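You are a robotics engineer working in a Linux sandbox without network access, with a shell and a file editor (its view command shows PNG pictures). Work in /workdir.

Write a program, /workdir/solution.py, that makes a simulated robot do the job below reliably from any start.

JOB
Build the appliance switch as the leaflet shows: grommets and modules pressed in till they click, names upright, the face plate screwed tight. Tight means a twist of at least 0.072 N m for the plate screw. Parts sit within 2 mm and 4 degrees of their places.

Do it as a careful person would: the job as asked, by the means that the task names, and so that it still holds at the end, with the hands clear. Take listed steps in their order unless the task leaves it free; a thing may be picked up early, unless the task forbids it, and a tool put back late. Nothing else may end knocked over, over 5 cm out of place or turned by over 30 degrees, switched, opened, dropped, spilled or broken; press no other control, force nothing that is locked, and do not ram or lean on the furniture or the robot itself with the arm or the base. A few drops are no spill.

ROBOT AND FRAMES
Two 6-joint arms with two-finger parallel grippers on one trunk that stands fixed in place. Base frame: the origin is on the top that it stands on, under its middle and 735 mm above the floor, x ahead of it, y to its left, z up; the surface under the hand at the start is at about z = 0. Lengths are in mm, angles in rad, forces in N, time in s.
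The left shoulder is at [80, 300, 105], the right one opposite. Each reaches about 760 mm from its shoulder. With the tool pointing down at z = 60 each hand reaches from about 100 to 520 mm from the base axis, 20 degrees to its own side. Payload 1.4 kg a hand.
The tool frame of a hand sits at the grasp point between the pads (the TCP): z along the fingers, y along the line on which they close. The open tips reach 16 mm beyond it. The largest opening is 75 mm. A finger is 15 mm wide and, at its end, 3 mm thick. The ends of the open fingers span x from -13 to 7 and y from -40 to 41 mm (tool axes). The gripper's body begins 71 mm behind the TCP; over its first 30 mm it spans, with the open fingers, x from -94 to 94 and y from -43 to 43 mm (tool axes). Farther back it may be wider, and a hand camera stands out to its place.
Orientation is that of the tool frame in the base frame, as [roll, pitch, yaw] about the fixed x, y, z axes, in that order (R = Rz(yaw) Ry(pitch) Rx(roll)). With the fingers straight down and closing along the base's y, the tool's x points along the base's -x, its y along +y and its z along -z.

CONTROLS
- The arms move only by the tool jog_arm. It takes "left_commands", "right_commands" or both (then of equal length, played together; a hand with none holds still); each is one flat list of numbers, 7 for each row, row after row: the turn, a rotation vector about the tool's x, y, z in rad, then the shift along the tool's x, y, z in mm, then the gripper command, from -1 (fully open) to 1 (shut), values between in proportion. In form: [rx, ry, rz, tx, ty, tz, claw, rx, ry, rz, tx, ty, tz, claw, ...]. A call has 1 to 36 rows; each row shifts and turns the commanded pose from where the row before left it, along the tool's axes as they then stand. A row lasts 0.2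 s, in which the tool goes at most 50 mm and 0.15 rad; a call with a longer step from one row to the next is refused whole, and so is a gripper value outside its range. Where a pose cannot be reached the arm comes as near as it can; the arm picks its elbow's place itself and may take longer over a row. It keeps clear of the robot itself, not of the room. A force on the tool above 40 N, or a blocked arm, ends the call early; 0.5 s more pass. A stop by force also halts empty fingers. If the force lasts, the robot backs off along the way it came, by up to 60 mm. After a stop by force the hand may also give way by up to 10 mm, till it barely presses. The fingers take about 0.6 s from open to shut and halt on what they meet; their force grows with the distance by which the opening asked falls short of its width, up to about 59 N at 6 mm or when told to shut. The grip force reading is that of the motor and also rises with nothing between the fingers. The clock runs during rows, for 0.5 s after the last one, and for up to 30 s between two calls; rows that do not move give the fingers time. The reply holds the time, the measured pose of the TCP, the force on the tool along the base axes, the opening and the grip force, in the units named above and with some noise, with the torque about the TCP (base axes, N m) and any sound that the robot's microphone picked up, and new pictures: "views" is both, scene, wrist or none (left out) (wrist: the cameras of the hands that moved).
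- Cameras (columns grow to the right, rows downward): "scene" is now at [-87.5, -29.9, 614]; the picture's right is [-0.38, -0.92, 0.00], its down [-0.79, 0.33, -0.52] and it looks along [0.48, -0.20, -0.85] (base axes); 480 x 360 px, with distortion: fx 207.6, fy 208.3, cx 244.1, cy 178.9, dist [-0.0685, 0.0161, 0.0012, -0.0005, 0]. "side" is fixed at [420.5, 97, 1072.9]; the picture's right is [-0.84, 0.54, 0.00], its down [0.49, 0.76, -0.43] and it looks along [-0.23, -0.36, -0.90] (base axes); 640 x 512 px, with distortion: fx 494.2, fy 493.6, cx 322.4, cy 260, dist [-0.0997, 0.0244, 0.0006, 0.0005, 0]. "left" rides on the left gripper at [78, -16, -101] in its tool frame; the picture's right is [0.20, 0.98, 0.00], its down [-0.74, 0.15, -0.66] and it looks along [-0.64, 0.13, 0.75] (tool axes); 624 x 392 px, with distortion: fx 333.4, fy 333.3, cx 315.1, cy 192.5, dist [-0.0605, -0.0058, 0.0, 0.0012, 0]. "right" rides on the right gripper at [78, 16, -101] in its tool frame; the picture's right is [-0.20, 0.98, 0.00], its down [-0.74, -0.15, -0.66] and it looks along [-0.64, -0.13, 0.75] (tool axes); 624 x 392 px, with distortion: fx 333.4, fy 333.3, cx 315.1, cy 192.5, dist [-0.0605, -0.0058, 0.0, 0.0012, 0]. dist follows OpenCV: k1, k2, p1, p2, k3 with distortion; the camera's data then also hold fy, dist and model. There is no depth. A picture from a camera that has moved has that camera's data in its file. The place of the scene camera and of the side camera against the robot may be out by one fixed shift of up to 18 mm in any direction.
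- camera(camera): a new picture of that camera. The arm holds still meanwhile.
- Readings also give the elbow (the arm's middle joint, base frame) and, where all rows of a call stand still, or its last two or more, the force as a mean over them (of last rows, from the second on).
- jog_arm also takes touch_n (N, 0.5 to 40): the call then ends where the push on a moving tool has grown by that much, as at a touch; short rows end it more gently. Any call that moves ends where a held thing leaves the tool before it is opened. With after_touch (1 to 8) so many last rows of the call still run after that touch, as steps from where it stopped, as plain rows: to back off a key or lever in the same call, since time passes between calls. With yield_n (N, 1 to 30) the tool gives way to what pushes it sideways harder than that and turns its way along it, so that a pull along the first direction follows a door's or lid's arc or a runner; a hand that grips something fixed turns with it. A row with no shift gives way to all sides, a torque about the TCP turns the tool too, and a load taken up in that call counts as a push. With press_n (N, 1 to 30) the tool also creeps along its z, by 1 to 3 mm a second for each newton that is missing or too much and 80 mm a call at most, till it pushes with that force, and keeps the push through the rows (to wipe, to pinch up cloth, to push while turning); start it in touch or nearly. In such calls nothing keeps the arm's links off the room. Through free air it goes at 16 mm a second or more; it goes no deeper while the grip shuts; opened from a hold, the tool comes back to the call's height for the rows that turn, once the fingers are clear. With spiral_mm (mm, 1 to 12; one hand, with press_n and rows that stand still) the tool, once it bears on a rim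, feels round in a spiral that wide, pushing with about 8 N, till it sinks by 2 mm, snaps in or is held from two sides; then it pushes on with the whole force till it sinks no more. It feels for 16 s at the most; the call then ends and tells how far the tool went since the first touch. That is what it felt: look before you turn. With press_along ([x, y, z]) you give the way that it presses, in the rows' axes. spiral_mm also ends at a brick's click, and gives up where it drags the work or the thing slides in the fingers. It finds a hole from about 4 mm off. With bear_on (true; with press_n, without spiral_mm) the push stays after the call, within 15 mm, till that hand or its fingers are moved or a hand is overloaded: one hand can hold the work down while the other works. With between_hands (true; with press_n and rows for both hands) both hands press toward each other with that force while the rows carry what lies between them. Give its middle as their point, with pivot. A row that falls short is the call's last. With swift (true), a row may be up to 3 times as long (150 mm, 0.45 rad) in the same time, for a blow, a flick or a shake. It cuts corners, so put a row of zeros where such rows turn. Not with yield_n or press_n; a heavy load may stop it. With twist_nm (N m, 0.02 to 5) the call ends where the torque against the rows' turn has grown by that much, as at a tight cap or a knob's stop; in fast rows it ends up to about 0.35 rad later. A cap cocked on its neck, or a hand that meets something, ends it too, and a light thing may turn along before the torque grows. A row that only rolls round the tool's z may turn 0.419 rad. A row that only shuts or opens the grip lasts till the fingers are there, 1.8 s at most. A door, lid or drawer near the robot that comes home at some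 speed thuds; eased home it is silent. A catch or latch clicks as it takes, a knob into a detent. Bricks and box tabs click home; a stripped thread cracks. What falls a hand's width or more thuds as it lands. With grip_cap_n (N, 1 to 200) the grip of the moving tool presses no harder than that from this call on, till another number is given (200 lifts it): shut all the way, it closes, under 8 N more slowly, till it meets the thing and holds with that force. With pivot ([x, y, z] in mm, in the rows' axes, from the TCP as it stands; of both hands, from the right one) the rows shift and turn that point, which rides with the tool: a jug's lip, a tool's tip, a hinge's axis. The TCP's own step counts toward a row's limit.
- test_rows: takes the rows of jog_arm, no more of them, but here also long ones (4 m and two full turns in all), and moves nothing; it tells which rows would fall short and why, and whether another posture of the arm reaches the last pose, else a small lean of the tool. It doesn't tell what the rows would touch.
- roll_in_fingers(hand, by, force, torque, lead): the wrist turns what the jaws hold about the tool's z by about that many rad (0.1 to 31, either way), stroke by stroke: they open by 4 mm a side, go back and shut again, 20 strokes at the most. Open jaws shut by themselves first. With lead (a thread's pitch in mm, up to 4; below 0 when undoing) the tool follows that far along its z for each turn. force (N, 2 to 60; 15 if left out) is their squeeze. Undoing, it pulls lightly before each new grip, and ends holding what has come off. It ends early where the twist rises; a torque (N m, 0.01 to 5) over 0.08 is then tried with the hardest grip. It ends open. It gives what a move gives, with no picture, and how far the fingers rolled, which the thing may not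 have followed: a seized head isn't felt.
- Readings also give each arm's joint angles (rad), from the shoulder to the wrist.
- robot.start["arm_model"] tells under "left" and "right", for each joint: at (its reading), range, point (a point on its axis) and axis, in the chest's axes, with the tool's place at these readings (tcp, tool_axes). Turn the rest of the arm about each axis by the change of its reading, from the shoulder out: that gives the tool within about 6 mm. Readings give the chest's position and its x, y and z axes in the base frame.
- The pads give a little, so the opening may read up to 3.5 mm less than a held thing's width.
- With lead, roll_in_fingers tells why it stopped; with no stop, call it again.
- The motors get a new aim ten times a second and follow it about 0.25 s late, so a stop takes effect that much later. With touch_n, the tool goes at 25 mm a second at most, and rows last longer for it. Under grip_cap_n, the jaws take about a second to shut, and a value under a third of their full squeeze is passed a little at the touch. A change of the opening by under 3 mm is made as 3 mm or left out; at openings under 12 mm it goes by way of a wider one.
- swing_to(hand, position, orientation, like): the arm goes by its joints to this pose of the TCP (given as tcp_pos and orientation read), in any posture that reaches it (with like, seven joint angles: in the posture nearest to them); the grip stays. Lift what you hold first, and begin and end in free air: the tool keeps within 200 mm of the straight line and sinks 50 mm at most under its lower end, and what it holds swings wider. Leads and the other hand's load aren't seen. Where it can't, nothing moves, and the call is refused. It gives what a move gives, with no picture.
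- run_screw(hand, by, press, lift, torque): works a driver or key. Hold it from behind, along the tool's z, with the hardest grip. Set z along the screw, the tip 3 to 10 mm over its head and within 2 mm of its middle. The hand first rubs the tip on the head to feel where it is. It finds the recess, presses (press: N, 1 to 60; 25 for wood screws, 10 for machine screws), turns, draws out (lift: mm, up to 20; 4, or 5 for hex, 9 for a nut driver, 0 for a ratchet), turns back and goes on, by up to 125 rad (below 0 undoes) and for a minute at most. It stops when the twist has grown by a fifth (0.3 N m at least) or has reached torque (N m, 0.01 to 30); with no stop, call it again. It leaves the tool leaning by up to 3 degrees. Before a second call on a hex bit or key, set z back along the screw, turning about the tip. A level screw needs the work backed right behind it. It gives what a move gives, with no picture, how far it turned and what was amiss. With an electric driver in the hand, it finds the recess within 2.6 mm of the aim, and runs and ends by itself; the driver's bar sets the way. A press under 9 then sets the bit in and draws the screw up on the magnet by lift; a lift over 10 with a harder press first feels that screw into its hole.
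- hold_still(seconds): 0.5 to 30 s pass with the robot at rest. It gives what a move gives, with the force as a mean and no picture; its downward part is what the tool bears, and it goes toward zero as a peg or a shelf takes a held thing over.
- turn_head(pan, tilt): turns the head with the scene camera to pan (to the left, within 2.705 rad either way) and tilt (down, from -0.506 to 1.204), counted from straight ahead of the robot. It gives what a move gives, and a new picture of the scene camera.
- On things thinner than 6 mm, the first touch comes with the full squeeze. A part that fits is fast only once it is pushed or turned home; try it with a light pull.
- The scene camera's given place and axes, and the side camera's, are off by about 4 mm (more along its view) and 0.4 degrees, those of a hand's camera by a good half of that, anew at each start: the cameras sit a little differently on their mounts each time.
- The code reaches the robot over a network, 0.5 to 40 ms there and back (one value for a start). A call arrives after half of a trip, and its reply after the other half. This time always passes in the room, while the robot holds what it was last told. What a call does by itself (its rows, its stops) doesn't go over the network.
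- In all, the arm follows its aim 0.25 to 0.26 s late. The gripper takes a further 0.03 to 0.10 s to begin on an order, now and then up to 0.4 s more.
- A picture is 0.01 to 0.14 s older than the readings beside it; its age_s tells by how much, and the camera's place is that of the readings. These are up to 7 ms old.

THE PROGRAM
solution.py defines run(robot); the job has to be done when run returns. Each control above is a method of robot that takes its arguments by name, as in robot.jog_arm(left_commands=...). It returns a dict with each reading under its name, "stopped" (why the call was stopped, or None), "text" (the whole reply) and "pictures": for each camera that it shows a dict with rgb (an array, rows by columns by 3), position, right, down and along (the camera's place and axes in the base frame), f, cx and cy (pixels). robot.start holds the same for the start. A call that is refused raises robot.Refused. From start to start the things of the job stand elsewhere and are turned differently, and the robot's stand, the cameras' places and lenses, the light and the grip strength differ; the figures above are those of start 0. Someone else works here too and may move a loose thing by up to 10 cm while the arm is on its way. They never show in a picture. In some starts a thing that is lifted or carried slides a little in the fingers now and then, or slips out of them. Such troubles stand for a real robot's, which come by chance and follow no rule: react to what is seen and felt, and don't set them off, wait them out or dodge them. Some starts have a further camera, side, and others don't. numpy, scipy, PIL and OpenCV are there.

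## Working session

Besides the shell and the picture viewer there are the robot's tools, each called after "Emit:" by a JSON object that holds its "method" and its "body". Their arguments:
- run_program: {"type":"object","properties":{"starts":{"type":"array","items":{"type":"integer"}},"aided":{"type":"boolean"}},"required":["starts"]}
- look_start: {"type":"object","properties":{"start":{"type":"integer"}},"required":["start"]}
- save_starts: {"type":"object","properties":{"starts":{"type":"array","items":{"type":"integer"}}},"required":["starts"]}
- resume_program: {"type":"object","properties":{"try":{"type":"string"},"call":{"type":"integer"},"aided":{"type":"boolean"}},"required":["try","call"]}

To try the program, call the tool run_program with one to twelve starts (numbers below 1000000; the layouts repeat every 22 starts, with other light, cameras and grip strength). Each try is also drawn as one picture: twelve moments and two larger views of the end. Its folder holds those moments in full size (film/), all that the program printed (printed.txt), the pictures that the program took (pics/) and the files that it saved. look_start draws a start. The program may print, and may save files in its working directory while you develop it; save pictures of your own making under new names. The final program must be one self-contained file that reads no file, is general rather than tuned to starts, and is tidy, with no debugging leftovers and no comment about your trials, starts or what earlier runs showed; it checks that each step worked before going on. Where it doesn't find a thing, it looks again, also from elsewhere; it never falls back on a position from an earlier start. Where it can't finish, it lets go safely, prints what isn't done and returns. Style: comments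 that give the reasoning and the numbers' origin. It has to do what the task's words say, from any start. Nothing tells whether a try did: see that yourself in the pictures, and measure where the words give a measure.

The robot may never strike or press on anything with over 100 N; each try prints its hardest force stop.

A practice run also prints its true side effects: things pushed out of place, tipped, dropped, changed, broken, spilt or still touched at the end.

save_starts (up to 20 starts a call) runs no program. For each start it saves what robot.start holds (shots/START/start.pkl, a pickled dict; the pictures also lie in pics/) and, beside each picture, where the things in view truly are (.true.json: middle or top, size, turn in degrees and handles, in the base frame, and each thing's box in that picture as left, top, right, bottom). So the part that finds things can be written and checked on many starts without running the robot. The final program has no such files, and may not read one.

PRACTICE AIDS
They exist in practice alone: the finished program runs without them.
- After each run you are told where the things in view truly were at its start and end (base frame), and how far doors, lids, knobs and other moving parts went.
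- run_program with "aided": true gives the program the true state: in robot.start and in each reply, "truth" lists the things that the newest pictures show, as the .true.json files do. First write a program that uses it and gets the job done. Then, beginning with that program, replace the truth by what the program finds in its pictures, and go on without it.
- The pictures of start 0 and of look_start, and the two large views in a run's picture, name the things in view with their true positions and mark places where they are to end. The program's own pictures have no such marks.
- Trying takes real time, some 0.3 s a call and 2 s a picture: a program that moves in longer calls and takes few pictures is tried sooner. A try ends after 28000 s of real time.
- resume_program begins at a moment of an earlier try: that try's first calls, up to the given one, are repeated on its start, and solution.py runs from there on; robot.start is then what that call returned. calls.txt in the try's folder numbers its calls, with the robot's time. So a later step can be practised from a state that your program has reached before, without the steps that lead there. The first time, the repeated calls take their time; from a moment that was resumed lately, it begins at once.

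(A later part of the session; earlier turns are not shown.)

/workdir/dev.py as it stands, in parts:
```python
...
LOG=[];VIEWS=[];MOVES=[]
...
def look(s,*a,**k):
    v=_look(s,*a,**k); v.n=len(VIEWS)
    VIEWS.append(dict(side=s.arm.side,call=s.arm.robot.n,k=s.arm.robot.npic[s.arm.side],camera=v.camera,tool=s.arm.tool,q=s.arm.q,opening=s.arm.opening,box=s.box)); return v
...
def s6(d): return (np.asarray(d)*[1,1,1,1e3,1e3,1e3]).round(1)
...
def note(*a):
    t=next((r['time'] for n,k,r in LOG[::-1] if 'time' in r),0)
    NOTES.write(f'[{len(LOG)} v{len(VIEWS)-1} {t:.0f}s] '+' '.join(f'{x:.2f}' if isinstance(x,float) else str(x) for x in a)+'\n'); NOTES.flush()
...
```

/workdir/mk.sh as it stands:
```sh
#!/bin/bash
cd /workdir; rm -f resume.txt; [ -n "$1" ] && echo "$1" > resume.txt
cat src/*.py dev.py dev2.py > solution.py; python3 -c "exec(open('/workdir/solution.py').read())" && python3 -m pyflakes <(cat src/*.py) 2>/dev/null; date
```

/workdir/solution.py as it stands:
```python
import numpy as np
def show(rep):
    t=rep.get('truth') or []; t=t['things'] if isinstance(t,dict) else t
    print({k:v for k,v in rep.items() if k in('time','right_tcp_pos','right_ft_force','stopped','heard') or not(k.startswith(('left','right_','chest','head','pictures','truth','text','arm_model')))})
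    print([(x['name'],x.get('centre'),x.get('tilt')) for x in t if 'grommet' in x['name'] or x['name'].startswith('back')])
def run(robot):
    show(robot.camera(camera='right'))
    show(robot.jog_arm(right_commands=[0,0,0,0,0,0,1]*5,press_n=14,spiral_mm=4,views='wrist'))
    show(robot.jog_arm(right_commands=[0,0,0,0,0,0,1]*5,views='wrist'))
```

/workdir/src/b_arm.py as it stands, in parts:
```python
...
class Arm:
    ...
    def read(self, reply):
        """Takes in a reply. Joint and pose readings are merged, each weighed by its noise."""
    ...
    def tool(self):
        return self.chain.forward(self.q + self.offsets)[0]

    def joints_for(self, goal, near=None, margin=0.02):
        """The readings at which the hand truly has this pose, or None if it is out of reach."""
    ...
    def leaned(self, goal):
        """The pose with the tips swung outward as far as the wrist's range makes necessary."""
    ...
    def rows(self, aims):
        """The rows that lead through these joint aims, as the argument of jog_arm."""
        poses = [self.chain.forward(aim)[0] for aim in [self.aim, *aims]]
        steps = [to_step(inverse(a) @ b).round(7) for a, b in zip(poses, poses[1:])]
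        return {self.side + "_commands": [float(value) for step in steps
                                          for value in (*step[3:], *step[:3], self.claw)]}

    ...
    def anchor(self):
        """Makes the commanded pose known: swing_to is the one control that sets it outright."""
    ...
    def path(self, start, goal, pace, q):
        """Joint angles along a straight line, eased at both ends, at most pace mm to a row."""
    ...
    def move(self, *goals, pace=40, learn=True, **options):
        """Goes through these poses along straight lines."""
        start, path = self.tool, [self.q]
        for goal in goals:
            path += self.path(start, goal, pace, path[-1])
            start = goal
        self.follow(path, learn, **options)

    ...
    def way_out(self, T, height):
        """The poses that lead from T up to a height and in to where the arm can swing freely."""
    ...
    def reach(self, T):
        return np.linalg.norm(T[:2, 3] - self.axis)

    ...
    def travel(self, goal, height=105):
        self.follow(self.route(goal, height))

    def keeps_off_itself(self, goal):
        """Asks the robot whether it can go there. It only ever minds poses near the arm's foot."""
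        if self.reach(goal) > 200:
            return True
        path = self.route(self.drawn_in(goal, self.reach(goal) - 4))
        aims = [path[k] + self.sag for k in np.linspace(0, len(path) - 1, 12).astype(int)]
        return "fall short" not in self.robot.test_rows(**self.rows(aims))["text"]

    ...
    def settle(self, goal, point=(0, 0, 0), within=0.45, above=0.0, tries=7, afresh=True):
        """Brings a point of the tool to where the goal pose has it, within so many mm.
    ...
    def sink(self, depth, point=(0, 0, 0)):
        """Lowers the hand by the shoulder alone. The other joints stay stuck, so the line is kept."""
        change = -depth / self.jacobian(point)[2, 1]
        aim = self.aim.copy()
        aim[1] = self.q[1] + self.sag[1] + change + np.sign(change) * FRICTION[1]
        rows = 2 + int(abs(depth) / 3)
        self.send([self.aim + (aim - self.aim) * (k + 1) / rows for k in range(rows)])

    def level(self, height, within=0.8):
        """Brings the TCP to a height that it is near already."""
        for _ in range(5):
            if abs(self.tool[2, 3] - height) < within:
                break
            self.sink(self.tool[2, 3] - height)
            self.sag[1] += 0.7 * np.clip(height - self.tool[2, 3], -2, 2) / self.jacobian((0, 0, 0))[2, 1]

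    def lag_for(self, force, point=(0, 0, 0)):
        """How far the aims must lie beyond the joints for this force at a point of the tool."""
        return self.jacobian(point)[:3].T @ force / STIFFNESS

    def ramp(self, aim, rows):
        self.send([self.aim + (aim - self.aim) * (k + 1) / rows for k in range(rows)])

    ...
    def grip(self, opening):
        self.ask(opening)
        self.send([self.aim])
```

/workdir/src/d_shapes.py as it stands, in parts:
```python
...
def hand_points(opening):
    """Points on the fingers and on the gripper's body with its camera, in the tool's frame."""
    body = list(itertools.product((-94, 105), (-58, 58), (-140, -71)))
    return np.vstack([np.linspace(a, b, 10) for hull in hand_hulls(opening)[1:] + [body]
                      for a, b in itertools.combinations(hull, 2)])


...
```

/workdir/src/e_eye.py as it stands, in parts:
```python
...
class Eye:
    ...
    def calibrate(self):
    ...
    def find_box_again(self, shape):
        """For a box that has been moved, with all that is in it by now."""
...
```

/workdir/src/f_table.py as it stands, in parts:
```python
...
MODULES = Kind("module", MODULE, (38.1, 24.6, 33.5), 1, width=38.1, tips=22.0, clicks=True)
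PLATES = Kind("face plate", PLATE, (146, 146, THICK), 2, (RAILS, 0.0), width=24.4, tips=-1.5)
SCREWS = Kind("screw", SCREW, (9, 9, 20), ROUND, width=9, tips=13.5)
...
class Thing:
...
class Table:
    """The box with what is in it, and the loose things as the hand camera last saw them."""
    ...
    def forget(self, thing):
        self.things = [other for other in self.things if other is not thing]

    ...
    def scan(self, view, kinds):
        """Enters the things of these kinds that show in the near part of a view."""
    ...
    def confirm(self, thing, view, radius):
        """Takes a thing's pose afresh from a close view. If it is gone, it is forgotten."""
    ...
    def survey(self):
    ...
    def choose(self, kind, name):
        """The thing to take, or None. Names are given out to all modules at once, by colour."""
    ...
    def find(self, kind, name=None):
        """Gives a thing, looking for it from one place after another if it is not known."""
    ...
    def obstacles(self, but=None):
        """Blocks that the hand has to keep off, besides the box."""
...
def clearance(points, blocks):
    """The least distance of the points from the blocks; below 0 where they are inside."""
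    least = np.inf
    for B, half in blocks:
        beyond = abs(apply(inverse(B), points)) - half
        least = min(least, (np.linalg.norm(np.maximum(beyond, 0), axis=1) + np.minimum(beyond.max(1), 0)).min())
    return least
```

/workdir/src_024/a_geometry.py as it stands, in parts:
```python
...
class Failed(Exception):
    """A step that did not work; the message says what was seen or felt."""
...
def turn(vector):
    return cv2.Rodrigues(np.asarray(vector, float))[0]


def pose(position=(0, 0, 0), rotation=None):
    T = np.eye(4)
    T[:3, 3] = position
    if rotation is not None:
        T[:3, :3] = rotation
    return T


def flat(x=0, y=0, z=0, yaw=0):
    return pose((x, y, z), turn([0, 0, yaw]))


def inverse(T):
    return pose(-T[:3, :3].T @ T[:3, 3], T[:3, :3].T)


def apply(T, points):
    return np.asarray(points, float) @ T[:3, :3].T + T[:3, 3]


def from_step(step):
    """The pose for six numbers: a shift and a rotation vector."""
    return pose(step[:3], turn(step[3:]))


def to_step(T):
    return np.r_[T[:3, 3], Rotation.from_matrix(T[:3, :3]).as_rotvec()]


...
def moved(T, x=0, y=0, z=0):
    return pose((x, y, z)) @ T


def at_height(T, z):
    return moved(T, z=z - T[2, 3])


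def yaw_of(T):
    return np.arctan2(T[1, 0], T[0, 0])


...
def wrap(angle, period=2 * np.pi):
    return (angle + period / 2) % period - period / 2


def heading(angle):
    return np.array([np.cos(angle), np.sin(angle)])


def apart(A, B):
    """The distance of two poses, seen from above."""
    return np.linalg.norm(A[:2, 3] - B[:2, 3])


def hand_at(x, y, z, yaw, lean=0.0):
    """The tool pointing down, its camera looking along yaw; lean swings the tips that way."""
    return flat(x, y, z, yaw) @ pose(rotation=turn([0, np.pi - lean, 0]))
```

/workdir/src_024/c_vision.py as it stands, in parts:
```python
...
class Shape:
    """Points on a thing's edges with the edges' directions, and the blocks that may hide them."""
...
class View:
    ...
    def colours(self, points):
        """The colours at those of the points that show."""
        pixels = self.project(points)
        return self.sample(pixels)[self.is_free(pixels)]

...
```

```bash
cd /workdir; cat > src/g_build.py <<'E'


# ---------------------------------------------------------------------------------------------
# The job
# ---------------------------------------------------------------------------------------------

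SCREW_SLOTS = (20, -20)     # y of the screws in their block
SCREW_FOOT = 11             # the height of their feet there
SCREW_PROUD = 5             # how far a head stands over the plate before it is turned
PITCH = 0.8                 # of an M5 thread
TWIST = 0.08                # N m: the 0.072 asked for, and a margin


class Step:
    """A part and its seat in the box's frame; entry is the height at which it starts to go in.

    Parts are held with the camera looking along their -y, so for a part that is alike either way
    round the seat's yaw says from which side the hand comes.
    """

    def __init__(self, title, kind, seat, entry, name=None):
        self.title, self.kind, self.seat, self.entry, self.name = title, kind, seat, entry, name
        self.home = None            # where the part was taken from
        self.last = None            # where it left the fingers
        self.astray = None          # the part, if it has been seen to lie amiss since
        self.misses = 0             # how often it has stood on the rim
        self.shift = np.zeros(2)    # by how much its aim is corrected for that
        self.presses = 0
        self.turned = 0.0           # rad by which a screw has been turned in


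def leaflet_steps():
    """The leaflet's steps, up to the screws standing in their holes."""
    # The fingers slope outward on the side away from the camera: that side faces the box's middle.
    steps = [Step(f"{side} grommet", GROMMETS, flat(*hole, FLOOR - FLANGE[0], yaw), FLOOR)
             for side, hole, yaw in zip(("left", "right"), HOLES, (0, np.pi))]
    steps += [Step(f"{side} yoke", YOKES, flat(x, 0, LEDGE, np.pi), RIM - 1)
              for side, x in zip(("top", "bottom"), ROWS)]
    # A row is filled toward the camera, so that no neighbour hides the next window.
    top = LEDGE + THICK
    for x, names in zip(ROWS, np.reshape(list(COLOURS), (2, 4)).tolist()):
        steps += [Step(f"{name} module", MODULES, flat(x, y, top - BEZEL[0]), top, name)
                  for y, name in zip(WINDOWS[::-1], names[::-1])]
    steps += [Step("face plate", PLATES, flat(0, 0, RIM, np.pi), RIM + THICK)]
    return steps + [Step(f"{side} screw", SCREWS, flat(0, y, RIM, np.pi / 2 - 0.2), RIM + THICK)
                    for side, y in zip(("left", "right"), POSTS)]


class Builder:
    def __init__(self, robot):
        self.arm = Arm(robot, "right")
        self.eye = Eye(self.arm)
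        self.table = Table(self.eye)
        self.steps = leaflet_steps()
        self.step = None            # the one in hand
        self.held = None            # its part's pose in the tool's frame
        self.slots = list(SCREW_SLOTS)

    def prepare(self):
        self.arm.anchor()
        self.eye.calibrate()
        self.table.survey()

    def persist(self, step, advance, tries=12):
        """Calls advance until it says that the step is done, and gets clear after each failure."""
        self.step, failures = step, 0
        for _ in range(3 * tries):
            try:
                if advance():
                    return
            except Failed as trouble:
                print(f"{step.title}: {trouble}")
                failures += 1
                self.get_clear()
                if failures == tries:
                    break
                if failures % 5 == 0 and self.holds() and step.kind is not SCREWS:
                    self.put_back()                 # the next grip may be a better one
        raise Failed(f"{step.title}: given up")

    def fit_part(self, step):
        def advance():
            """Does what is next, going by what the fingers hold and the camera sees."""
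            if self.holds():
                self.insert()
            elif step.last is not None and self.sits():
                return True
            elif step.kind is SCREWS:
                self.pick_screw()
            else:
                self.pick()

        self.arm.heard = ""
        self.persist(step, advance)
        if step.kind is not SCREWS:
            self.table.built = Shape((self.table.built, np.eye(4)), (step.kind.shape, step.seat))
        if step.name:
            self.table.names.remove(step.name)

    def grips(self):
        """Whether the opening suits the part. The pads give, so it reads up to 3.5 mm too narrow."""
        return self.arm.claw == 1 and -3.6 < self.arm.opening - self.step.kind.width < 1.5

    def holds(self):
        return self.held is not None and self.grips()

    def part(self):
        return self.arm.tool @ self.held

    def rise(self, height=105):
        arm = self.arm
        if arm.tool[2, 3] < height - 5:
            arm.move(arm.leaned(moved(arm.tool, z=12)), pace=10, learn=False)
            arm.move(arm.leaned(at_height(arm.tool, max(height, arm.tool[2, 3]))))

    def get_clear(self):
        """After a failure. A part may also slip out on the way up, so that is tried again."""
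        for _ in range(3):
            if self.held is not None and not self.grips():
                self.step.last, self.held = self.part(), None
            try:
                self.rise()
                return self.arm.anchor()
            except (Failed, self.arm.robot.Refused) as trouble:
                print(f"On the way up: {trouble}")
        raise Failed("the hand does not come clear")

    def let_go(self, room):
        self.step.last, self.held = self.part(), None
        self.arm.grip(self.step.kind.width + 2 * room)
        self.rise(110)

    def put_back(self):
        """Sets the held part down where it was taken from."""
        arm, step = self.arm, self.step
        down = arm.leaned(step.home @ inverse(self.held))
        arm.travel(moved(down, z=25))
        arm.move(moved(down, z=3), pace=10)
        arm.sink(arm.tool[2, 3] - down[2, 3] + 1.5)
        self.let_go(5)
        step.last = None

    # ----- taking parts -----

    def grasps(self, thing):
        """All ways to take a thing, the plainest first: (cost, its pose, the tool's in that, opening).

        The thing's frame is turned so that the camera looks along its y.
        """
        arm, kind = self.arm, thing.kind
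        bearing = np.arctan2(*(thing.pose[:2, 3] - arm.axis)[::-1])
        # Only on the rack can the fingertips reach below a part.
        tips = kind.tips if abs(thing.pose[2, 3] - RAILS) < 9 else max(kind.tips, 2.5)
        sides = (-1, 1) if kind is MODULES else (-1,)
        leans = (-0.4, -0.25, -0.1, 0, 0.1, 0.2, 0.3, 0.4, 0.5, 0.6)
        # A lean across the pads tips the part as they shut, which a screw in its hole won't do.
        cants = (0,) if kind is SCREWS else (0, -0.08, 0.08, -0.16, 0.16)
        # Close to the arm's foot the hand stays to one side, and one finger draws the part over.
        asides = (0, -7, 7, -13, 13) if kind in SMALL and arm.reach(thing.pose) < 170 else (0,)
        options = []
        for k, side, lean, cant, aside, room in itertools.product(
                range(kind.turns), sides, leans, cants, asides, (7, 4.5)):
            T = thing.pose @ flat(yaw=2 * np.pi * k / kind.turns)
            hold = hand_at(aside, 0, tips, side * np.pi / 2, lean) @ pose(rotation=turn([cant, 0, 0]))
            cost = (abs(wrap(yaw_of(T) + side * np.pi / 2 - bearing)) + 3 * (side > 0) + 0.4 * (7 - room)
                    + 4 * abs(lean - 0.3 * (kind is SCREWS)) + 15 * abs(cant) + 0.2 * abs(aside))
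            options.append((cost, T, hold @ pose((0, 0, -TIPS)), min(75, kind.width + 2 * (room + abs(aside)))))
        return sorted(options, key=lambda option: option[0])

    def plan_grasp(self, thing):
        """The plainest grasp that is in reach and clear of everything else: (hold, opening)."""
        arm, blocks = self.arm, self.table.work().blocks + self.table.obstacles(but=thing)
        best, plan = -np.inf, None
        for cost, T, hold, opening in self.grasps(thing):
            if -cost < best:
                break
            if arm.joints_for(T @ hold, margin=0.035) is None:
                continue
            try:
                way, points = arm.way_out(T @ hold, 105), hand_points(opening)
                way += [pose((a[:3, 3] + b[:3, 3]) / 2, b[:3, :3]) for a, b in zip(way, way[1:])]
                # A move ends up to 3 mm off, so each millimetre less than that weighs heavily.
                merit = min(clearance(np.vstack([apply(tool, points) for tool in way]), blocks) - 3.5, 0) - cost
                if merit > best and arm.keeps_off_itself(T @ hold):
                    best, plan = merit, (T, hold, opening)
            except Failed:
                continue
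        if plan is None:
            raise Failed(f"the {thing.kind.name} is out of reach")
        thing.pose = plan[0]
        self.arm.ask(plan[2])
        return plan[1]

    def shut_on(self, T):
        """Grips the part at T, and works out how it lies then: flat pads square it and centre it."""
        arm, kind, before = self.arm, self.step.kind, self.arm.opening
        arm.grip(0)
        if not self.grips():
            opening = arm.opening
            arm.grip(before)
            raise Failed(f"the fingers shut to {opening} mm, which is no {kind.name}")
        held = inverse(arm.tool) @ T
        pinch = apply(held, (0, 0, kind.tips + 4)) * [1, 0, 1]
        held[:3, :3] = turn(np.cross(held[:3, 0], [0, np.sign(held[1, 0]), 0])) @ held[:3, :3]
        self.held = pose(pinch, held[:3, :3]) @ pose((0, 0, -kind.tips - 4))
        if self.step.home is None:
            self.step.home = self.part()

    def pick(self):
        """Comes down in stages and looks again at each, since the part may be moved meanwhile."""
        arm, table, step, kind = self.arm, self.table, self.step, self.step.kind
        thing = step.astray or table.find(kind, step.name)
        hold = self.plan_grasp(thing)
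        arm.travel(moved(thing.pose @ hold, z=45))
        view = self.eye.look()
        table.confirm(thing, view, 30 if kind in FLAT else 15)
        if kind in SMALL:
            table.scan(view, SMALL)
        hold = self.plan_grasp(thing)
        over = arm.leaned(moved(thing.pose @ hold, z=kind.size[2] - kind.tips + 8))
        if np.linalg.norm(gap(over, arm.tool)[3:]) > 0.5:
            arm.travel(over)
        else:
            arm.move(over)
        table.confirm(thing, self.eye.look(), 6)
        if step.name and not step.astray and table.choose(kind, step.name) is not thing:
            raise Failed("from close by, the module has another colour")
        grasp = arm.leaned(thing.pose @ hold)
        arm.move(at_height(grasp, (grasp[2, 3] + over[2, 3]) / 2), moved(grasp, z=1), pace=15)
        # A grip that is too deep would stand on the yoke before the module has clicked.
        for _ in range(3):
            arm.level((thing.pose @ hold)[2, 3])
            table.confirm(thing, self.eye.look(), 3)
            if abs(gap(thing.pose @ hold, arm.tool)[2]) < 1.2:
                break
        self.shut_on(thing.pose)
        table.forget(thing)
        step.last = step.astray = None
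        if not self.nearly_home():
            arm.move(arm.leaned(moved(arm.tool, z=30)), pace=20)
            self.see_held(self.eye.look(), first=True)

    def pick_screw(self):
        """Takes the next screw by its head. The block's edges show where it stands."""
        arm, table = self.arm, self.table
        if not self.slots:
            raise Failed("no screw is left in the block")
        block = table.find(BLOCKS)
        block.pose = flat(*block.pose[:3, 3], wrap(yaw_of(block.pose) - yaw_of(table.layout), np.pi)
                          + yaw_of(table.layout))
        screw = Thing(SCREWS, block.pose @ pose((0, self.slots[0], SCREW_FOOT)))
        hold = self.plan_grasp(screw)
        slot = inverse(block.pose) @ screw.pose
        arm.travel(moved(screw.pose @ hold, z=40))
        table.confirm(block, self.eye.look(), 15)
        arm.move(arm.leaned(moved(block.pose @ slot @ hold, z=12)))
        # The finger that comes first tips the screw, and the pads keep it so: the hand is centred.
        for round_ in range(3):
            table.confirm(block, self.eye.look(), 6)
            before = arm.aim
            arm.settle(block.pose @ slot @ hold, (0, 0, TIPS), 0.5, 9, afresh=round_ == 0)
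            if arm.aim is before:
                break
        arm.level((block.pose @ slot @ hold)[2, 3], 0.6)
        table.confirm(block, self.eye.look(), 3)
        self.shut_on(block.pose @ slot)
        self.slots.pop(0)
        self.step.last = None
        arm.move(arm.leaned(moved(arm.tool, z=12)), pace=6, learn=False)
        arm.move(arm.leaned(moved(arm.tool, z=28)), pace=15)
        self.see_held(self.eye.look(), first=True)

    def see_held(self, view, first=False):
        """Finds the part in the fingers, where it may have slid or swung about the pads."""
        kind, work = self.step.kind, self.table.work()
        if not self.holds():
            raise Failed(f"the {kind.name} has left the fingers")
        pinch = pose((0, 0, kind.tips + 4))
        shape, guess = Shape((kind.shape, inverse(pinch))), self.part() @ pinch
        # The pads leave a part no play across them, but a screw's head is too low to be squared.
        crooked = np.arange(-0.2, 0.21, 0.1) if kind is SCREWS else [0]
        loose = [0.5, 1, 1.5, 0.03, 0.06 if kind is SCREWS else 0.015, 0.015]

        def fits(steps, spread):
            return [Fit(view, shape, guess @ from_step(np.array(step, float)), spread, front=work) for step in steps]

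        fit = max(fits([(0, 0, 0, 0, b, 0) for b in crooked], loose) if first else
                  fits([np.zeros(6)], [0.15, 0.3, 0.8, 0.01, 0.005, 0.005]), key=lambda fit: fit.match)
        if fit.match < 0.8:
            slides = itertools.product([0], (0, -3, 3), (0, -3, -6, -9), (0, -0.2, 0.2), crooked[::2], [0])
            other = max(fits(slides, loose), key=lambda fit: fit.match)
            fit = other if other.match > max(fit.match + 0.1, 0.75) else fit
        if fit.match > 0.65:
            self.held = inverse(self.arm.tool) @ fit.pose @ inverse(pinch)
        elif kind is not SCREWS:                    # brass does not always show against brass
            raise Failed(f"the {kind.name} does not show in the fingers as it was taken")

    # ----- putting them in -----

    def see_box(self, view, part):
        """The box's pose as this view has it. Close up that beats the calibration by a millimetre."""
        eye, front = self.eye, Shape((self.step.kind.shape, part))
        fit = max((Fit(view, self.table.built, eye.box, [spread] * 3 + [spread / 250] * 3, reaches, front)
                   for spread, reaches in ((1.5, (6, 4, 3, 2)), (3, (12, 8, 6, 4, 3, 2)))),
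                  key=lambda fit: fit.match)
        if fit.match < 0.55:
            self.rise(120)
            eye.find_box_again(self.table.built)
            raise Failed("the box was not where it had been")
        if self.step.kind is not SCREWS:
            return fit.pose
        # A screw has to pass the plate, which has some play on the box.
        modules = Shape(*[(MODULE, fit.pose @ step.seat) for step in self.steps if step.name])
        plate = Fit(view, PLATE, fit.pose @ pose((0, 0, RIM)), [1, 1, 0.2, 1e-3, 1e-3, 0.01], (3, 2), modules)
        return plate.pose @ pose((0, 0, -RIM))

    def see_entry(self):
        """Looks at the held part and the box. Gives the pose at which the part starts to go in."""
        view = self.eye.look()
        self.see_held(view)
        return self.see_box(view, self.part()) @ at_height(self.step.seat, self.step.entry)

    def line_up(self):
        """Settles the held part over its entry, looking again until that changes nothing."""
        arm, step = self.arm, self.step
        over = at_height(self.eye.box @ step.seat, step.entry + 14) @ inverse(self.held)
        arm.travel(over, 85 + max(step.kind.tips, 8) + TIPS)
        for round_ in range(4):
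            entry, before = moved(self.see_entry(), *step.shift), arm.aim
            arm.settle(entry @ inverse(self.held), self.held[:3, 3], 0.35 if step.kind is SCREWS else 0.45,
                       above=8, afresh=round_ == 0)
            if arm.aim is before:
                break
        return entry

    def enter(self, entry):
        """Lowers the held part through its entry. The arm gives, so only a picture tells if it did."""
        arm, step = self.arm, self.step
        for depth in (self.part()[2, 3] - entry[2, 3] + 4.5, 2.5):
            arm.sink(depth, self.held[:3, 3])
            entry = self.see_entry()
            height = self.part()[2, 3] - entry[2, 3]
            if height < -2.2:
                return entry
        # A picture leaves the part's distance open. Its foot stands on the rim, which settles that;
        # besides, the next tries go a little to either side along the line of sight.
        ray = self.part()[:3, 3] - (arm.tool @ self.eye.mount)[:3, 3]
        step.misses += 1
        aside = (0, -0.7, 0.7, 0, -1.4, 1.4)[step.misses % 6 - 1]
        step.shift = ray[:2] * (0.7 * np.clip(height, -2, 2) / ray[2] + aside / np.linalg.norm(ray[:2]))
        raise Failed("it stands on the rim")

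    def press(self, seated, forces):
        """Pushes harder and harder, straight down, until there is a click."""
        arm, foot = self.arm, self.held[:3, 3]
        for force in forces:
            q = arm.joints_for(at_height(seated, arm.tool[2, 3]), arm.q)
            if q is None or (self.step.kind.clicks and "snap" in arm.heard):
                break
            arm.ramp(q + arm.sag + arm.lag_for([0, 0, -force], foot), 3)
        arm.ramp(arm.q + arm.sag, 3)

    def nearly_home(self):
        """Whether the held part only wants a harder push."""
        off = gap(self.part(), self.eye.box @ self.step.seat)
        return self.step.kind.clicks and np.linalg.norm(off[:2]) < 5 and off[2] < 5

    def insert(self):
        arm, step, kind = self.arm, self.step, self.step.kind
        if self.nearly_home():
            entry = self.see_entry()
        elif kind is PLATES:
            # The fingertips would stand on the modules, so the plate is let go just over them.
            entry = self.line_up()
            arm.sink(arm.tool[2, 3] - TIPS - entry[2, 3] - 1, self.held[:3, 3])
            return self.let_go(1.5)
        else:
            entry = self.enter(self.line_up())
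        # From here on the part is not to be pulled: the box would come up with it.
        try:
            seated = moved(entry, z=step.seat[2, 3] - step.entry) @ inverse(self.held)
            arm.move(seated, pace=8, learn=False)
            step.presses += 1
            self.press(seated, range(11, 36, 4) if kind.clicks else [5])
        finally:
            self.let_go(5.5 if kind is SCREWS else 3)

    def sits(self):
        """Whether the part that has left the fingers is home. If it lies amiss, that is noted."""
        step, kind = self.step, self.step.kind
        seat = self.eye.box @ step.seat
        if kind is SCREWS:
            return apart(step.last, seat) < 5 and step.last[2, 3] < step.entry - 5
        if kind.clicks and "snap" in self.arm.heard:
            return True
        step.astray = None
        for turned in (0, 0.5, -0.5):
            if turned or apart(self.arm.tool, seat) > 20:
                self.arm.travel(seat @ hand_at(0, 10, 110 - seat[2, 3], turned - np.pi / 2))
            view = self.eye.look()
            box = self.see_box(view, seat)
            fits = [Fit(view, kind.shape, moved(box @ step.seat, z=high), [2, 2, 3, 0.04, 0.04, 0.05],
                        front=Shape((self.table.built, box))) for high in (0, 4, 8, 12, 17)]
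            fit = max(fits, key=lambda fit: fit.match + 0.05 * (fit is fits[0]))
            if fit.match < SURE - 0.06:
                continue
            off = gap(fit.pose, box @ step.seat)
            # 2 mm and 4 degrees are allowed; a picture is good to half of that, and less in height.
            if np.linalg.norm(off[:2]) < 2.2 and off[2] < 2.8 and abs(off[3:]).max() < 0.06:
                if not kind.clicks:
                    return True
                if step.presses >= 3:
                    print(f"{step.title}: in its place after three hard pushes, but no click was heard")
                    return True
            step.astray = Thing(kind, fit.pose)
        print(f"{step.title}: it is not home yet")
        return False

    # ----- tightening -----

    def tighten(self):
        """Turns a screw in by its head, stroke by stroke, until the twist is reached."""
        arm, step = self.arm, self.step
        arm.ask(22)
        seat = self.eye.box @ step.seat
        bearing = np.arctan2(*(seat[:2, 3] - arm.axis)[::-1])
        first, last = bearing + 1.35, bearing - 1.45        # as much as goes into one call
        arm.travel(hand_at(*seat[:2, 3], 110, bearing))
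        hole = apply(self.see_box(self.eye.look(), seat) @ step.seat, (0, 0, THICK))

        def over(yaw, height):
            return hand_at(*hole[:2], hole[2] + TIPS + height, yaw)

        # The head is only 4 mm high, so the plate's height is taken by touch.
        arm.move(over(first, 12))
        arm.settle(over(first, 0), (0, 0, TIPS), 0.7, 11)
        arm.level(over(first, 2)[2, 3])
        arm.sink(4)
        arm.ramp(arm.q + arm.sag + arm.lag_for([0, 0, -4]), 3)
        arm.ramp(arm.q + arm.sag, 2)
        touch = arm.tool[2, 3] - TIPS - hole[2]
        if abs(touch) > 4:
            raise Failed("the fingertips do not meet the plate beside the screw")
        hole[2] += touch
        stops = 0
        for _ in range(26):
            proud = SCREW_PROUD - PITCH * step.turned / (2 * np.pi)
            height = 0.7 if stops else max(proud - 2, 0.7)
            # The wrist is led into the stroke's direction first, or its friction would count as twist.
            arm.move(over(first + 0.2, height + 1.5), over(first, height + 1))
            arm.level(over(first, height)[2, 3], 0.5)
            arm.grip(0)
            roll = arm.q[5]
            try:
                if not self.grips():
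                    raise Failed(f"the fingers shut to {arm.opening} mm, which is no screw's head")
                # A stop may come from the arm's own friction, so it has to come again, and more
                # often if the thread is not yet used up.
                if stops >= (2 if proud < 1 else 5):
                    # A last stroke in which the pads slip leaves all the twist that they can give.
                    arm.move(over(first - 1.2, height), pace=20, learn=False)
                    return True
                arm.move(over(last, height - 0.3), learn=False, twist_nm=TWIST)
                stops = 0
            except Failed as trouble:
                if "torque" in str(trouble):
                    stops += 1
                elif "left the tool" not in str(trouble):
                    raise
            finally:
                step.turned += abs(arm.q[5] - roll)
                arm.grip(22)
        raise Failed("the twist does not rise")

    def screw_tight(self, step):
        self.persist(step, self.tighten, 4)
        self.get_clear()

    def withdraw(self):
        """Ends with an empty, open hand, over the table and clear of the work."""
        arm = self.arm
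        if self.holds():
            self.put_back()
        self.rise(120)
        arm.ask(75)
        arm.travel(hand_at(*(arm.axis + 280 * heading(-1.1)), 140, -1.1), 120)


def run(robot):
    builder = Builder(robot)
    jobs = [("finding the things", builder.prepare)]
    jobs += [(step.title, partial(builder.fit_part, step)) for step in builder.steps]
    jobs += [(f"tightening the {step.title}", partial(builder.screw_tight, step))
             for step in builder.steps if step.kind is SCREWS]
    try:
        while jobs:
            jobs[0][1]()
            jobs.pop(0)
        print("The switch is built.")
    except (Failed, robot.Refused) as trouble:
        print(f"Stopped: {trouble}. Not done: {', '.join(title for title, _ in jobs)}.")
    try:
        builder.withdraw()
    except (Failed, robot.Refused) as trouble:
        print(f"The hand could not be withdrawn: {trouble}")
E
cat > dev2.py <<'E'

# ---- tracing
def things(name=''):
    t=next((r['truth'] for n,k,r in LOG[::-1] if r.get('truth')),[]); t=t['things'] if isinstance(t,dict) else t
    return [x for x in t if name in x['name']]
def trace(cls,name,fmt=None):
    f=getattr(cls,name)
    def g(s,*a,**k):
        try: r=f(s,*a,**k)
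        except Failed as e:
            if not getattr(e,'told',0): note('  !!',name,str(e)[:150]); e.told=1
            raise
        if fmt:
            m=fmt(s,r,*a,**k)
            if m is not None: note(' ',name,*m)
        return r
    setattr(cls,name,g)
FITS=[]
_fi=Fit.__init__
def fi(s,view,shape,guess,*a,**k): _fi(s,view,shape,guess,*a,**k); s.guess=guess; FITS.append(s); del FITS[:-8]
Fit.__init__=fi
def fs(f): return (f'{f.match:.2f}/{f.shown:.1f}',s6(gap(f.pose,f.guess)))
def bestfit(n): return fs(max(FITS[-n:],key=lambda f:f.match))
trace(Table,'confirm',lambda s,r,t,v,rad:(t.kind.name,*bestfit(2),t.colours[-1] if t.colours else ''))
trace(Table,'survey',lambda s,r:[f'\n      {t.kind.name} {t.pose[:3,3].round()} {np.degrees(yaw_of(t.pose)):.0f} m{t.match:.2f} '+(f'{min(COLOURS,key=t.unlike)} {min(map(t.unlike,COLOURS)):.2f} n{len(t.colours)}' if t.colours else '') for t in s.things])
trace(Eye,'calibrate',lambda s,r:('off',s.arm.offsets*1e3,'box',s6(to_step(s.box)),'mount',s6(to_step(inverse(MOUNT)@s.mount)),len(s.sightings)))
trace(Eye,'find_box_again',lambda s,r,*a:(s6(to_step(s.box)),))
trace(Builder,'plan_grasp',lambda s,r,t:(t.pose[:3,3].round(),'yaw %.0f'%np.degrees(wrap(yaw_of(t.pose@r)+np.pi)),'z',(r[:3,2]).round(2),'aside %.0f'%apply(r,(0,0,TIPS))[0],'open %.0f'%(37.5*(1-s.arm.claw)),'room %.1f'%clearance(apply(t.pose@r,hand_points(37.5*(1-s.arm.claw))),s.table.obstacles(t))))
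trace(Builder,'shut_on',lambda s,r,t:(s.arm.opening,s.arm.reply['right_grip_force'],'held',s.held[:3,3].round(1),'off',(inverse(s.arm.tool)@t)[1,3]))
_sh=Builder.see_held
def see_held(s,view,first=False):
    h=s.held; FITS.clear()
    try: _sh(s,view,first)
    except Failed as e: note('  !! see_held',str(e),[round(f.match,2) for f in FITS]); e.told=1; raise
    note('  see_held',f'{max(f.match for f in FITS):.2f} n{len(FITS)}',s6(to_step(inverse(h)@s.held)),s.arm.opening)
Builder.see_held=see_held
trace(Builder,'see_box',lambda s,r,*a,**k:([round(float(f.match),2) for f in FITS[-3 if s.step.kind is SCREWS else -2:]],s6(gap(r,s.eye.box))))
trace(Builder,'line_up',lambda s,r,*a:(s6(gap(s.part(),r)),'shift',s.step.shift))
trace(Builder,'see_entry',lambda s,r:(s6(gap(s.part(),r)),) if (s.part()-r)[2,3]<3 else None)
trace(Builder,'enter')
trace(Builder,'press',lambda s,r,S,f:(s6(gap(s.arm.tool,S)),s.arm.heard,'F',max(x[2]['right_ft_force'][2] for x in LOG[-4:] if 'right_ft_force' in x[2])))
trace(Builder,'sits',lambda s,r:(r,*(bestfit(5) if s.step.kind in FLAT or not r else ())))
trace(Arm,'send',lambda s,r,*a,**k:('heard',s.reply['heard']) if s.reply.get('heard','snap')!='snap' else ('stroke',s.opening,s.reply['right_grip_force'],'lag %.0f'%((s.aim-s.q-s.sag)[5]*1e3),s.tool[:3,3].round(1)) if 'twist_nm' in k else None)
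for n in('pick','insert','pick_screw','tighten','put_back'): trace(Builder,n,lambda s,r,*a:('done',))
_persist=Builder.persist
STATES={}
def persist(s,step,adv,*a,**k):
    title=('tighten ' if adv.__name__!='advance' else '')+step.title
    if RESUME:
        if title==_title: GO[0]=1
        if GO[0]!=1: return
    def strip(t): return (t.kind.name,{k:v for k,v in t.__dict__.items() if k!='kind'})
    STATES[title]=pickle.dumps(dict(call=s.arm.robot.n+RESUME.get('call',0),arm={k:v for k,v in s.arm.__dict__.items() if k in('offsets','sag','claw','aim','ring')},eye={k:v for k,v in s.eye.__dict__.items() if k!='arm'},things=[strip(t) for t in s.table.things],slots=s.slots,layout=s.table.layout))
    pickle.dump(STATES,open('states.pkl','wb')); note('==',title,'call',s.arm.robot.n+RESUME.get('call',0)); _persist(s,step,adv,*a,**k)
    if RESUME and title==_last: GO[0]=2
Builder.persist=persist
RESUME={}; GO=[0]
if os.path.exists('/workdir/resume.txt'):
    _d,_title,_last=(open('/workdir/resume.txt').read().strip().split('|')+[''])[:3]
    _S=pickle.load(open(f'/workdir/runs/{_d}/states.pkl','rb'))
    RESUME=pickle.loads(_S[_title] if _title in _S else _S['setting the '+_title])
    def prepare(s):
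        s.arm.__dict__.update(RESUME['arm']); s.eye.__dict__.update(RESUME['eye']); s.slots=RESUME.get('slots',s.slots); s.table.layout=RESUME.get('layout',s.eye.box)
        K={k.name:k for k in globals().values() if isinstance(k,Kind)}
        for k,d in RESUME['things']: t=Thing(K[k],None); t.__dict__.update(d); s.table.things.append(t)
    Builder.prepare=prepare
E
sed -i 's/note(" ".*//' dev.py; ./mk.sh "024_start13|left screw|right screw"
```

```text
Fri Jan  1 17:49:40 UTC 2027
```

```bash
cd /workdir; python3 - <<'E'
def sub(fn,a,b):
    s=open(fn).read(); assert s.count(a)==1,(fn,a); open(fn,'w').write(s.replace(a,b))
sub('src/g_build.py','''            return apart(step.last, seat) < 5 and step.last[2, 3] < step.entry - 5
''','''            return step.presses > 0                 # it was seen to go in, and is felt when turned
''')
sub('src/b_arm.py','''        """The rows that lead through these joint aims, as the argument of jog_arm."""
''','''        """The rows through these joint aims, as jog_arm takes them; a still row is exactly zero."""
''')
E
./mk.sh "024_start13|left grommet|tap module"
```

```text
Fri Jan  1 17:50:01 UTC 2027
```

Emit:
{"method": "resume_program", "body": {"try": "024_start13", "call": 40, "aided": true}}

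```text
start 13: the program ran to its end; ended at 453 s after 233 calls; force stops 0; side effects: none; picture: runs/027_start13/film.png
truly, at the start (base frame, mm): grid yoke middle [162.0, -90.0, 22.0], turned -87.0 degrees; grid yoke middle [240.0, -86.0, 22.0], turned -87.0 degrees; face plate middle [366.0, -81.0, 22.0], turned -87.0 degrees; cable grommet middle [340.0, -466.0, 8.0], turned -124.0 degrees; cable grommet middle [435.0, -510.0, 8.0], turned -122.0 degrees; oven switch module middle [336.0, -518.0, 17.0], turned -82.0 degrees; hob switch module middle [142.0, -519.0, 17.0], turned -64.0 degrees; hood switch module middle [318.0, -637.0, 17.0], turned -78.0 degrees; boiling tap switch module middle [183.0, -373.0, 17.0], turned -88.0 degrees; fridge switch module middle [191.0, -595.0, 17.0], turned -99.0 degrees; freezer switch module middle [294.0, -583.0, 17.0], turned -75.0 degrees; dishwasher switch module middle [279.0, -532.0, 17.0], turned -89.0 degrees; wine cooler switch module middle [254.0, -480.0, 17.0], turned -114.0 degrees; leg socket middle [356.0, 243.0, 28.0], turned -90.0 degrees; levelling foot middle [465.0, 243.0, 21.0], turned -90.0 degrees; socket block middle [310.0, 243.0, 9.0], turned -90.0 degrees
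truly, at the end (base frame, mm): grid yoke middle [323.0, -295.0, 52.0], turned -90.0 degrees; grid yoke middle [387.0, -295.0, 52.0], turned -90.0 degrees; face plate middle [366.0, -81.0, 22.0], turned -87.0 degrees; cable grommet middle [367.0, -267.0, 23.0], turned 175.0 degrees; cable grommet middle [367.0, -323.0, 23.0], turned -2.0 degrees; oven switch module middle [336.0, -518.0, 17.0], turned -82.0 degrees; hob switch module middle [142.0, -519.0, 17.0], turned -64.0 degrees; hood switch module middle [318.0, -637.0, 17.0], turned -78.0 degrees; boiling tap switch module middle [387.0, -336.0, 56.0], turned -90.0 degrees; fridge switch module middle [191.0, -595.0, 17.0], turned -99.0 degrees; freezer switch module middle [294.0, -583.0, 17.0], turned -75.0 degrees; dishwasher switch module middle [279.0, -532.0, 17.0], turned -89.0 degrees; wine cooler switch module middle [254.0, -480.0, 17.0], turned -114.0 degrees; leg socket middle [356.0, 243.0, 28.0], turned -90.0 degrees; levelling foot middle [465.0, 243.0, 21.0], turned -90.0 degrees; socket block middle [310.0, 243.0, 9.0], turned -90.0 degrees
left grommet: it stands on the rim
right grommet: it stands on the rim
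tap module: it stands on the rim
The switch is built.
```

```bash
cd /workdir; cut -c1-150 runs/027_start13/notes.txt | grep -v "see_box\|confirm"
```

```text
[0 v-1 0s] == left grommet call 40
[0 v-1 0s]   plan_grasp [ 340. -464.   -1.] yaw -30 z [ 0.  -0.1 -1. ] aside 0 open 40 room 4.2
[2 v0 86s]   plan_grasp [ 338. -465.    0.] yaw -30 z [ 0.  -0.1 -1. ] aside 0 open 40 room 4.0
[9 v2 92s]   shut_on 24.80 52.30 held [ 0.9 -0.  23.5] off -0.06
[11 v3 94s]   see_held 0.86 n1 [ 0.  -0.2 -0.2 -5.   5.4 -0. ] 24.80
[11 v3 94s]   pick done
[13 v4 99s]   see_held 0.95 n1 [-0.1 -0.1 -0.1 -1.4  0.9 -0. ] 24.80
[18 v5 110s]   see_held 0.93 n1 [-0.  -0.1 -0.  -1.6 -2.   0. ] 24.80
[20 v6 113s]   see_held 0.95 n1 [-0.  -0.  -0.1 -0.4 -0.7  0. ] 24.80
[26 v7 127s]   see_held 0.93 n1 [ 0.  -0.  -0.   0.9 -1.3  0. ] 24.80
[26 v7 127s]   line_up [  2.3  -0.2   7.9  -3.  -32.7  -2.2] shift [0. 0.]
[28 v8 129s]   see_held 0.96 n1 [ 0.1  0.1  0.1  0.1 -1.1 -0. ] 24.80
[28 v8 129s]   see_entry [-0.2 -0.3 -2.  -4.6 -0.1 -2. ]
[30 v9 130s]   see_held 0.93 n1 [-0.   0.1  0.1 -0.4 -1.2 -0. ] 24.80
[30 v9 130s]   see_entry [-0.2 -0.3 -2.  -5.1 -1.3 -2. ]
[30 v9 130s]   !! enter it stands on the rim
[35 v10 136s]   see_held 0.91 n1 [ 0.  -0.1 -0.1  1.8 -0.1  0. ] 24.80
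[44 v11 158s]   see_held 0.93 n1 [ 0.  -0.  -0.  -1.2 -0.6  0. ] 24.80
[48 v12 166s]   see_held 0.88 n1 [ 0.  -0.  -0.   0.6 -0.9  0. ] 24.80
[56 v13 186s]   see_held 0.95 n1 [ 0.   0.1  0.1 -0.5 -0.2  0. ] 24.80
[57 v13 188s]   line_up [  2.1   0.3   7.3  -1.4 -27.3   1.4] shift [-0.19 -1.07]
[59 v14 190s]   see_held 0.96 n1 [-0.   0.1  0.1 -0.8 -0.2 -0. ] 24.80
[59 v14 190s]   see_entry [-0.6 -0.9 -4.  -2.4  9.8 -1.3]
[64 v14 196s]   press [-0.4  0.1 -0.5 -2.6  0.4 -1.1] snap F 15.30
[67 v14 199s]   insert done
[67 v14 199s]   sits True
[67 v14 199s] == right grommet call 107
[67 v14 199s]   plan_grasp [ 435. -509.   -1.] yaw -30 z [ 0. -0. -1.] aside 0 open 40 room 8.4
[69 v15 205s]   plan_grasp [ 434. -508.    1.] yaw -30 z [ 0. -0. -1.] aside 0 open 40 room 9.5
[77 v17 212s]   shut_on 24.80 52.10 held [-0.4 -0.  24.6] off -0.57
[79 v18 214s]   see_held 0.88 n1 [ 0.  -0.4 -0.2 -1.   4.  -0. ] 24.80
[79 v18 214s]   pick done
[82 v19 224s]   see_held 0.90 n1 [ 0.  -0.1 -0.1 -4.1 -0.5  0. ] 24.80
[84 v20 226s]   see_held 0.83 n1 [ 0.   0.   0.   1.4 -1.9  0. ] 24.80
[84 v20 226s]   line_up [  1.1  -0.2   3.   -2.8 -13.8   1.9] shift [0. 0.]
[86 v21 228s]   see_held 0.92 n1 [ 0.   0.1  0.   0.5 -0.5  0. ] 24.80
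[86 v21 228s]   see_entry [-0.2 -0.1 -1.7 -4.2  5.   1.8]
[88 v22 229s]   see_held 0.91 n1 [-0.   0.   0.   0.6 -0.3  0. ] 24.80
[88 v22 229s]   see_entry [-0.2 -0.1 -1.7 -4.7  5.3  2.1]
[88 v22 229s]   !! enter it stands on the rim
[93 v23 235s]   see_held 0.93 n1 [ 0.1 -0.   0.1 -0.4 -0.1  0. ] 24.80
[98 v24 246s]   see_held 0.90 n1 [ 0.  -0.1 -0.1 -0.  -0.8  0. ] 24.80
[98 v24 246s]   line_up [  2.   -0.1   7.    1.7 -23.2   3.2] shift [0.15 0.77]
[100 v25 248s]   see_held 0.66 n8 [-0.1 -0.1 -0.1 -0.5 -0.1  0. ] 24.80
[100 v25 248s]   see_entry [-0.2  0.5 -4.4 -1.6 17.1  5.8]
[104 v25 253s]   press [ 0.3  1.1 -0.3 -0.7  2.6  5.1] snap F 11.80
[107 v25 256s]   insert done
[107 v25 256s]   sits True
[107 v25 256s] == top yoke call 147
[107 v25 256s]   plan_grasp [238. -82.  21.] yaw 93 z [ 0. -0. -1.] aside 0 open 62 room 17.1
[109 v26 260s]   plan_grasp [237. -79.  21.] yaw 93 z [ 0. -0. -1.] aside 0 open 62 room 17.4
[116 v28 267s]   shut_on 47.20 52.40 held [-0.3  0.  11.8] off 0.29
[118 v29 268s]   see_held 0.99 n1 [  0.1  -0.1   0.3 -22.8 -11.6   2. ] 47.20
[118 v29 268s]   pick done
[120 v30 272s]   see_held 0.97 n1 [ 0.   0.  -0.  -0.4 -0.3  0.4] 47.20
[126 v31 286s]   see_held 0.93 n1 [-0.  -0.  -0.  -0.6  0.9 -0.8] 47.20
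[131 v32 297s]   see_held 0.94 n1 [ 0.  -0.  -0.  -0.6  0.6  0.4] 47.20
[131 v32 297s]   line_up [  1.    0.2   8.3  10.8 -31.2  -0.8] shift [0. 0.]
[133 v33 299s]   see_held 0.95 n1 [-0.   0.   0.   0.3  1.6 -0.4] 47.20
[133 v33 299s]   see_entry [-0.2 -0.1 -2.3  5.4  1.8 -1.2]
[136 v33 303s]   press [-0.2 -0.7  0.1  6.3 -0.6 -1.2]  F 3.00
[139 v33 306s]   insert done
[140 v34 306s]   sits True 0.99/0.9 [-0.4 -0.6  0.2  2.   5.7 -1.3]
[140 v34 306s] == bottom yoke call 180
[140 v34 306s]   plan_grasp [160. -85.  21.] yaw 93 z [ 0. -0. -1.] aside 0 open 62 room 17.3
[142 v35 311s]   plan_grasp [158. -82.  22.] yaw 93 z [ 0. -0. -1.] aside 0 open 62 room 18.6
[148 v37 316s]   shut_on 47.20 52.30 held [ 0.2 -0.  11.4] off 0.16
[150 v38 318s]   see_held 0.99 n1 [  0.1  -0.2   0.2 -23.3 -15.1   5.6] 47.20
[150 v38 318s]   pick done
[152 v39 322s]   see_held 0.94 n1 [-0.  -0.1 -0.2 -1.8 -0.3  0.5] 47.20
[161 v40 344s]   see_held 0.94 n1 [-0.   0.   0.  -0.2  0.7 -0.8] 47.20
[161 v40 344s]   line_up [  1.7   0.5   7.9  17.3 -34.2   1.9] shift [0. 0.]
[163 v41 346s]   see_held 0.97 n1 [-0.   0.  -0.   1.3 -0.3 -0.3] 47.20
[163 v41 346s]   see_entry [-0.2 -0.  -5.   3.8 15.8  0.4]
[166 v41 349s]   press [-0.1 -0.3  0.2  4.9  1.7 -1. ]  F 4.40
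[169 v41 353s]   insert done
[170 v42 353s]   sits True 1.00/0.9 [-0.1 -0.  -0.3  3.2  1.4 -0.1]
[170 v42 353s] == tap module call 210
[171 v42 353s]   plan_grasp [ 181. -371.    0.] yaw -87 z [ 0. -0. -1.] aside 0 open 52 room 22.1
[175 v43 363s]   plan_grasp [ 181. -372.    1.] yaw -87 z [ 0. -0. -1.] aside 0 open 52 room 23.1
[183 v45 370s]   shut_on 36.80 51.80 held [-0.2  0.  36.6] off -0.28
[185 v46 371s]   see_held 0.80 n1 [  0.   -0.3   0.4 -16.2  -5.3   1.2] 36.80
[185 v46 371s]   pick done
[187 v47 376s]   see_held 0.80 n1 [ 0.1  0.1  0.1  1.5 -2.3  0.5] 36.80
[193 v48 389s]   see_held 0.51 n8 [-0.1  0.1  0.1  1.6  0.5  0.7] 36.80
[195 v49 393s]   see_held 0.49 n8 [ 0.   0.   0.   0.6 -0.5  0. ] 36.80
[197 v50 397s]   see_held 0.53 n8 [-0.  -0.1 -0.1 -0.7 -0.1  0.5] 36.80
[197 v50 397s]   line_up [  1.3  -0.5   8.4 -11.9 -28.2  -2.2] shift [0. 0.]
[199 v51 399s]   see_held 0.80 n1 [ 0.1  0.3  0.2  6.8 -1.7 -0.2] 36.80
[199 v51 399s]   see_entry [ 0.4 -0.  -1.4  4.6 -4.4 -3.3]
[201 v52 401s]   see_held 0.80 n1 [ 0.1  0.1  0.1  2.2 -1.3  0.1] 36.80
[201 v52 401s]   see_entry [ 0.4  0.1 -1.3  6.9 -5.8 -3.5]
[201 v52 401s]   !! enter it stands on the rim
[206 v53 407s]   see_held 0.52 n8 [-0.1 -0.3 -0.2 -7.9  1.5  1. ] 36.80
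[211 v54 418s]   see_held 0.80 n1 [ 0.  -0.  -0.1  0.3  0.2  0.1] 36.80
[216 v55 430s]   see_held 0.54 n8 [0.  0.  0.  0.2 0.1 0.6] 36.80
[218 v56 433s]   see_held 0.49 n8 [-0.  -0.1 -0.1 -0.8  0.7  0.3] 36.80
[218 v56 433s]   line_up [  1.1  -0.5   8.3  -9.7 -25.4   0.5] shift [-0.11 -0.52]
[220 v57 436s]   see_held 0.82 n1 [-0.   0.2  0.1  4.8 -0.7 -0.2] 36.80
[220 v57 436s]   see_entry [-0.4 -0.5 -2.4  6.2  9.  -0.4]
[225 v57 442s]   press [-0.1 -0.4 -0.2  6.   0.9 -1.4] snap F 15.60
[228 v57 446s]   insert done
[228 v57 446s]   sits True
```

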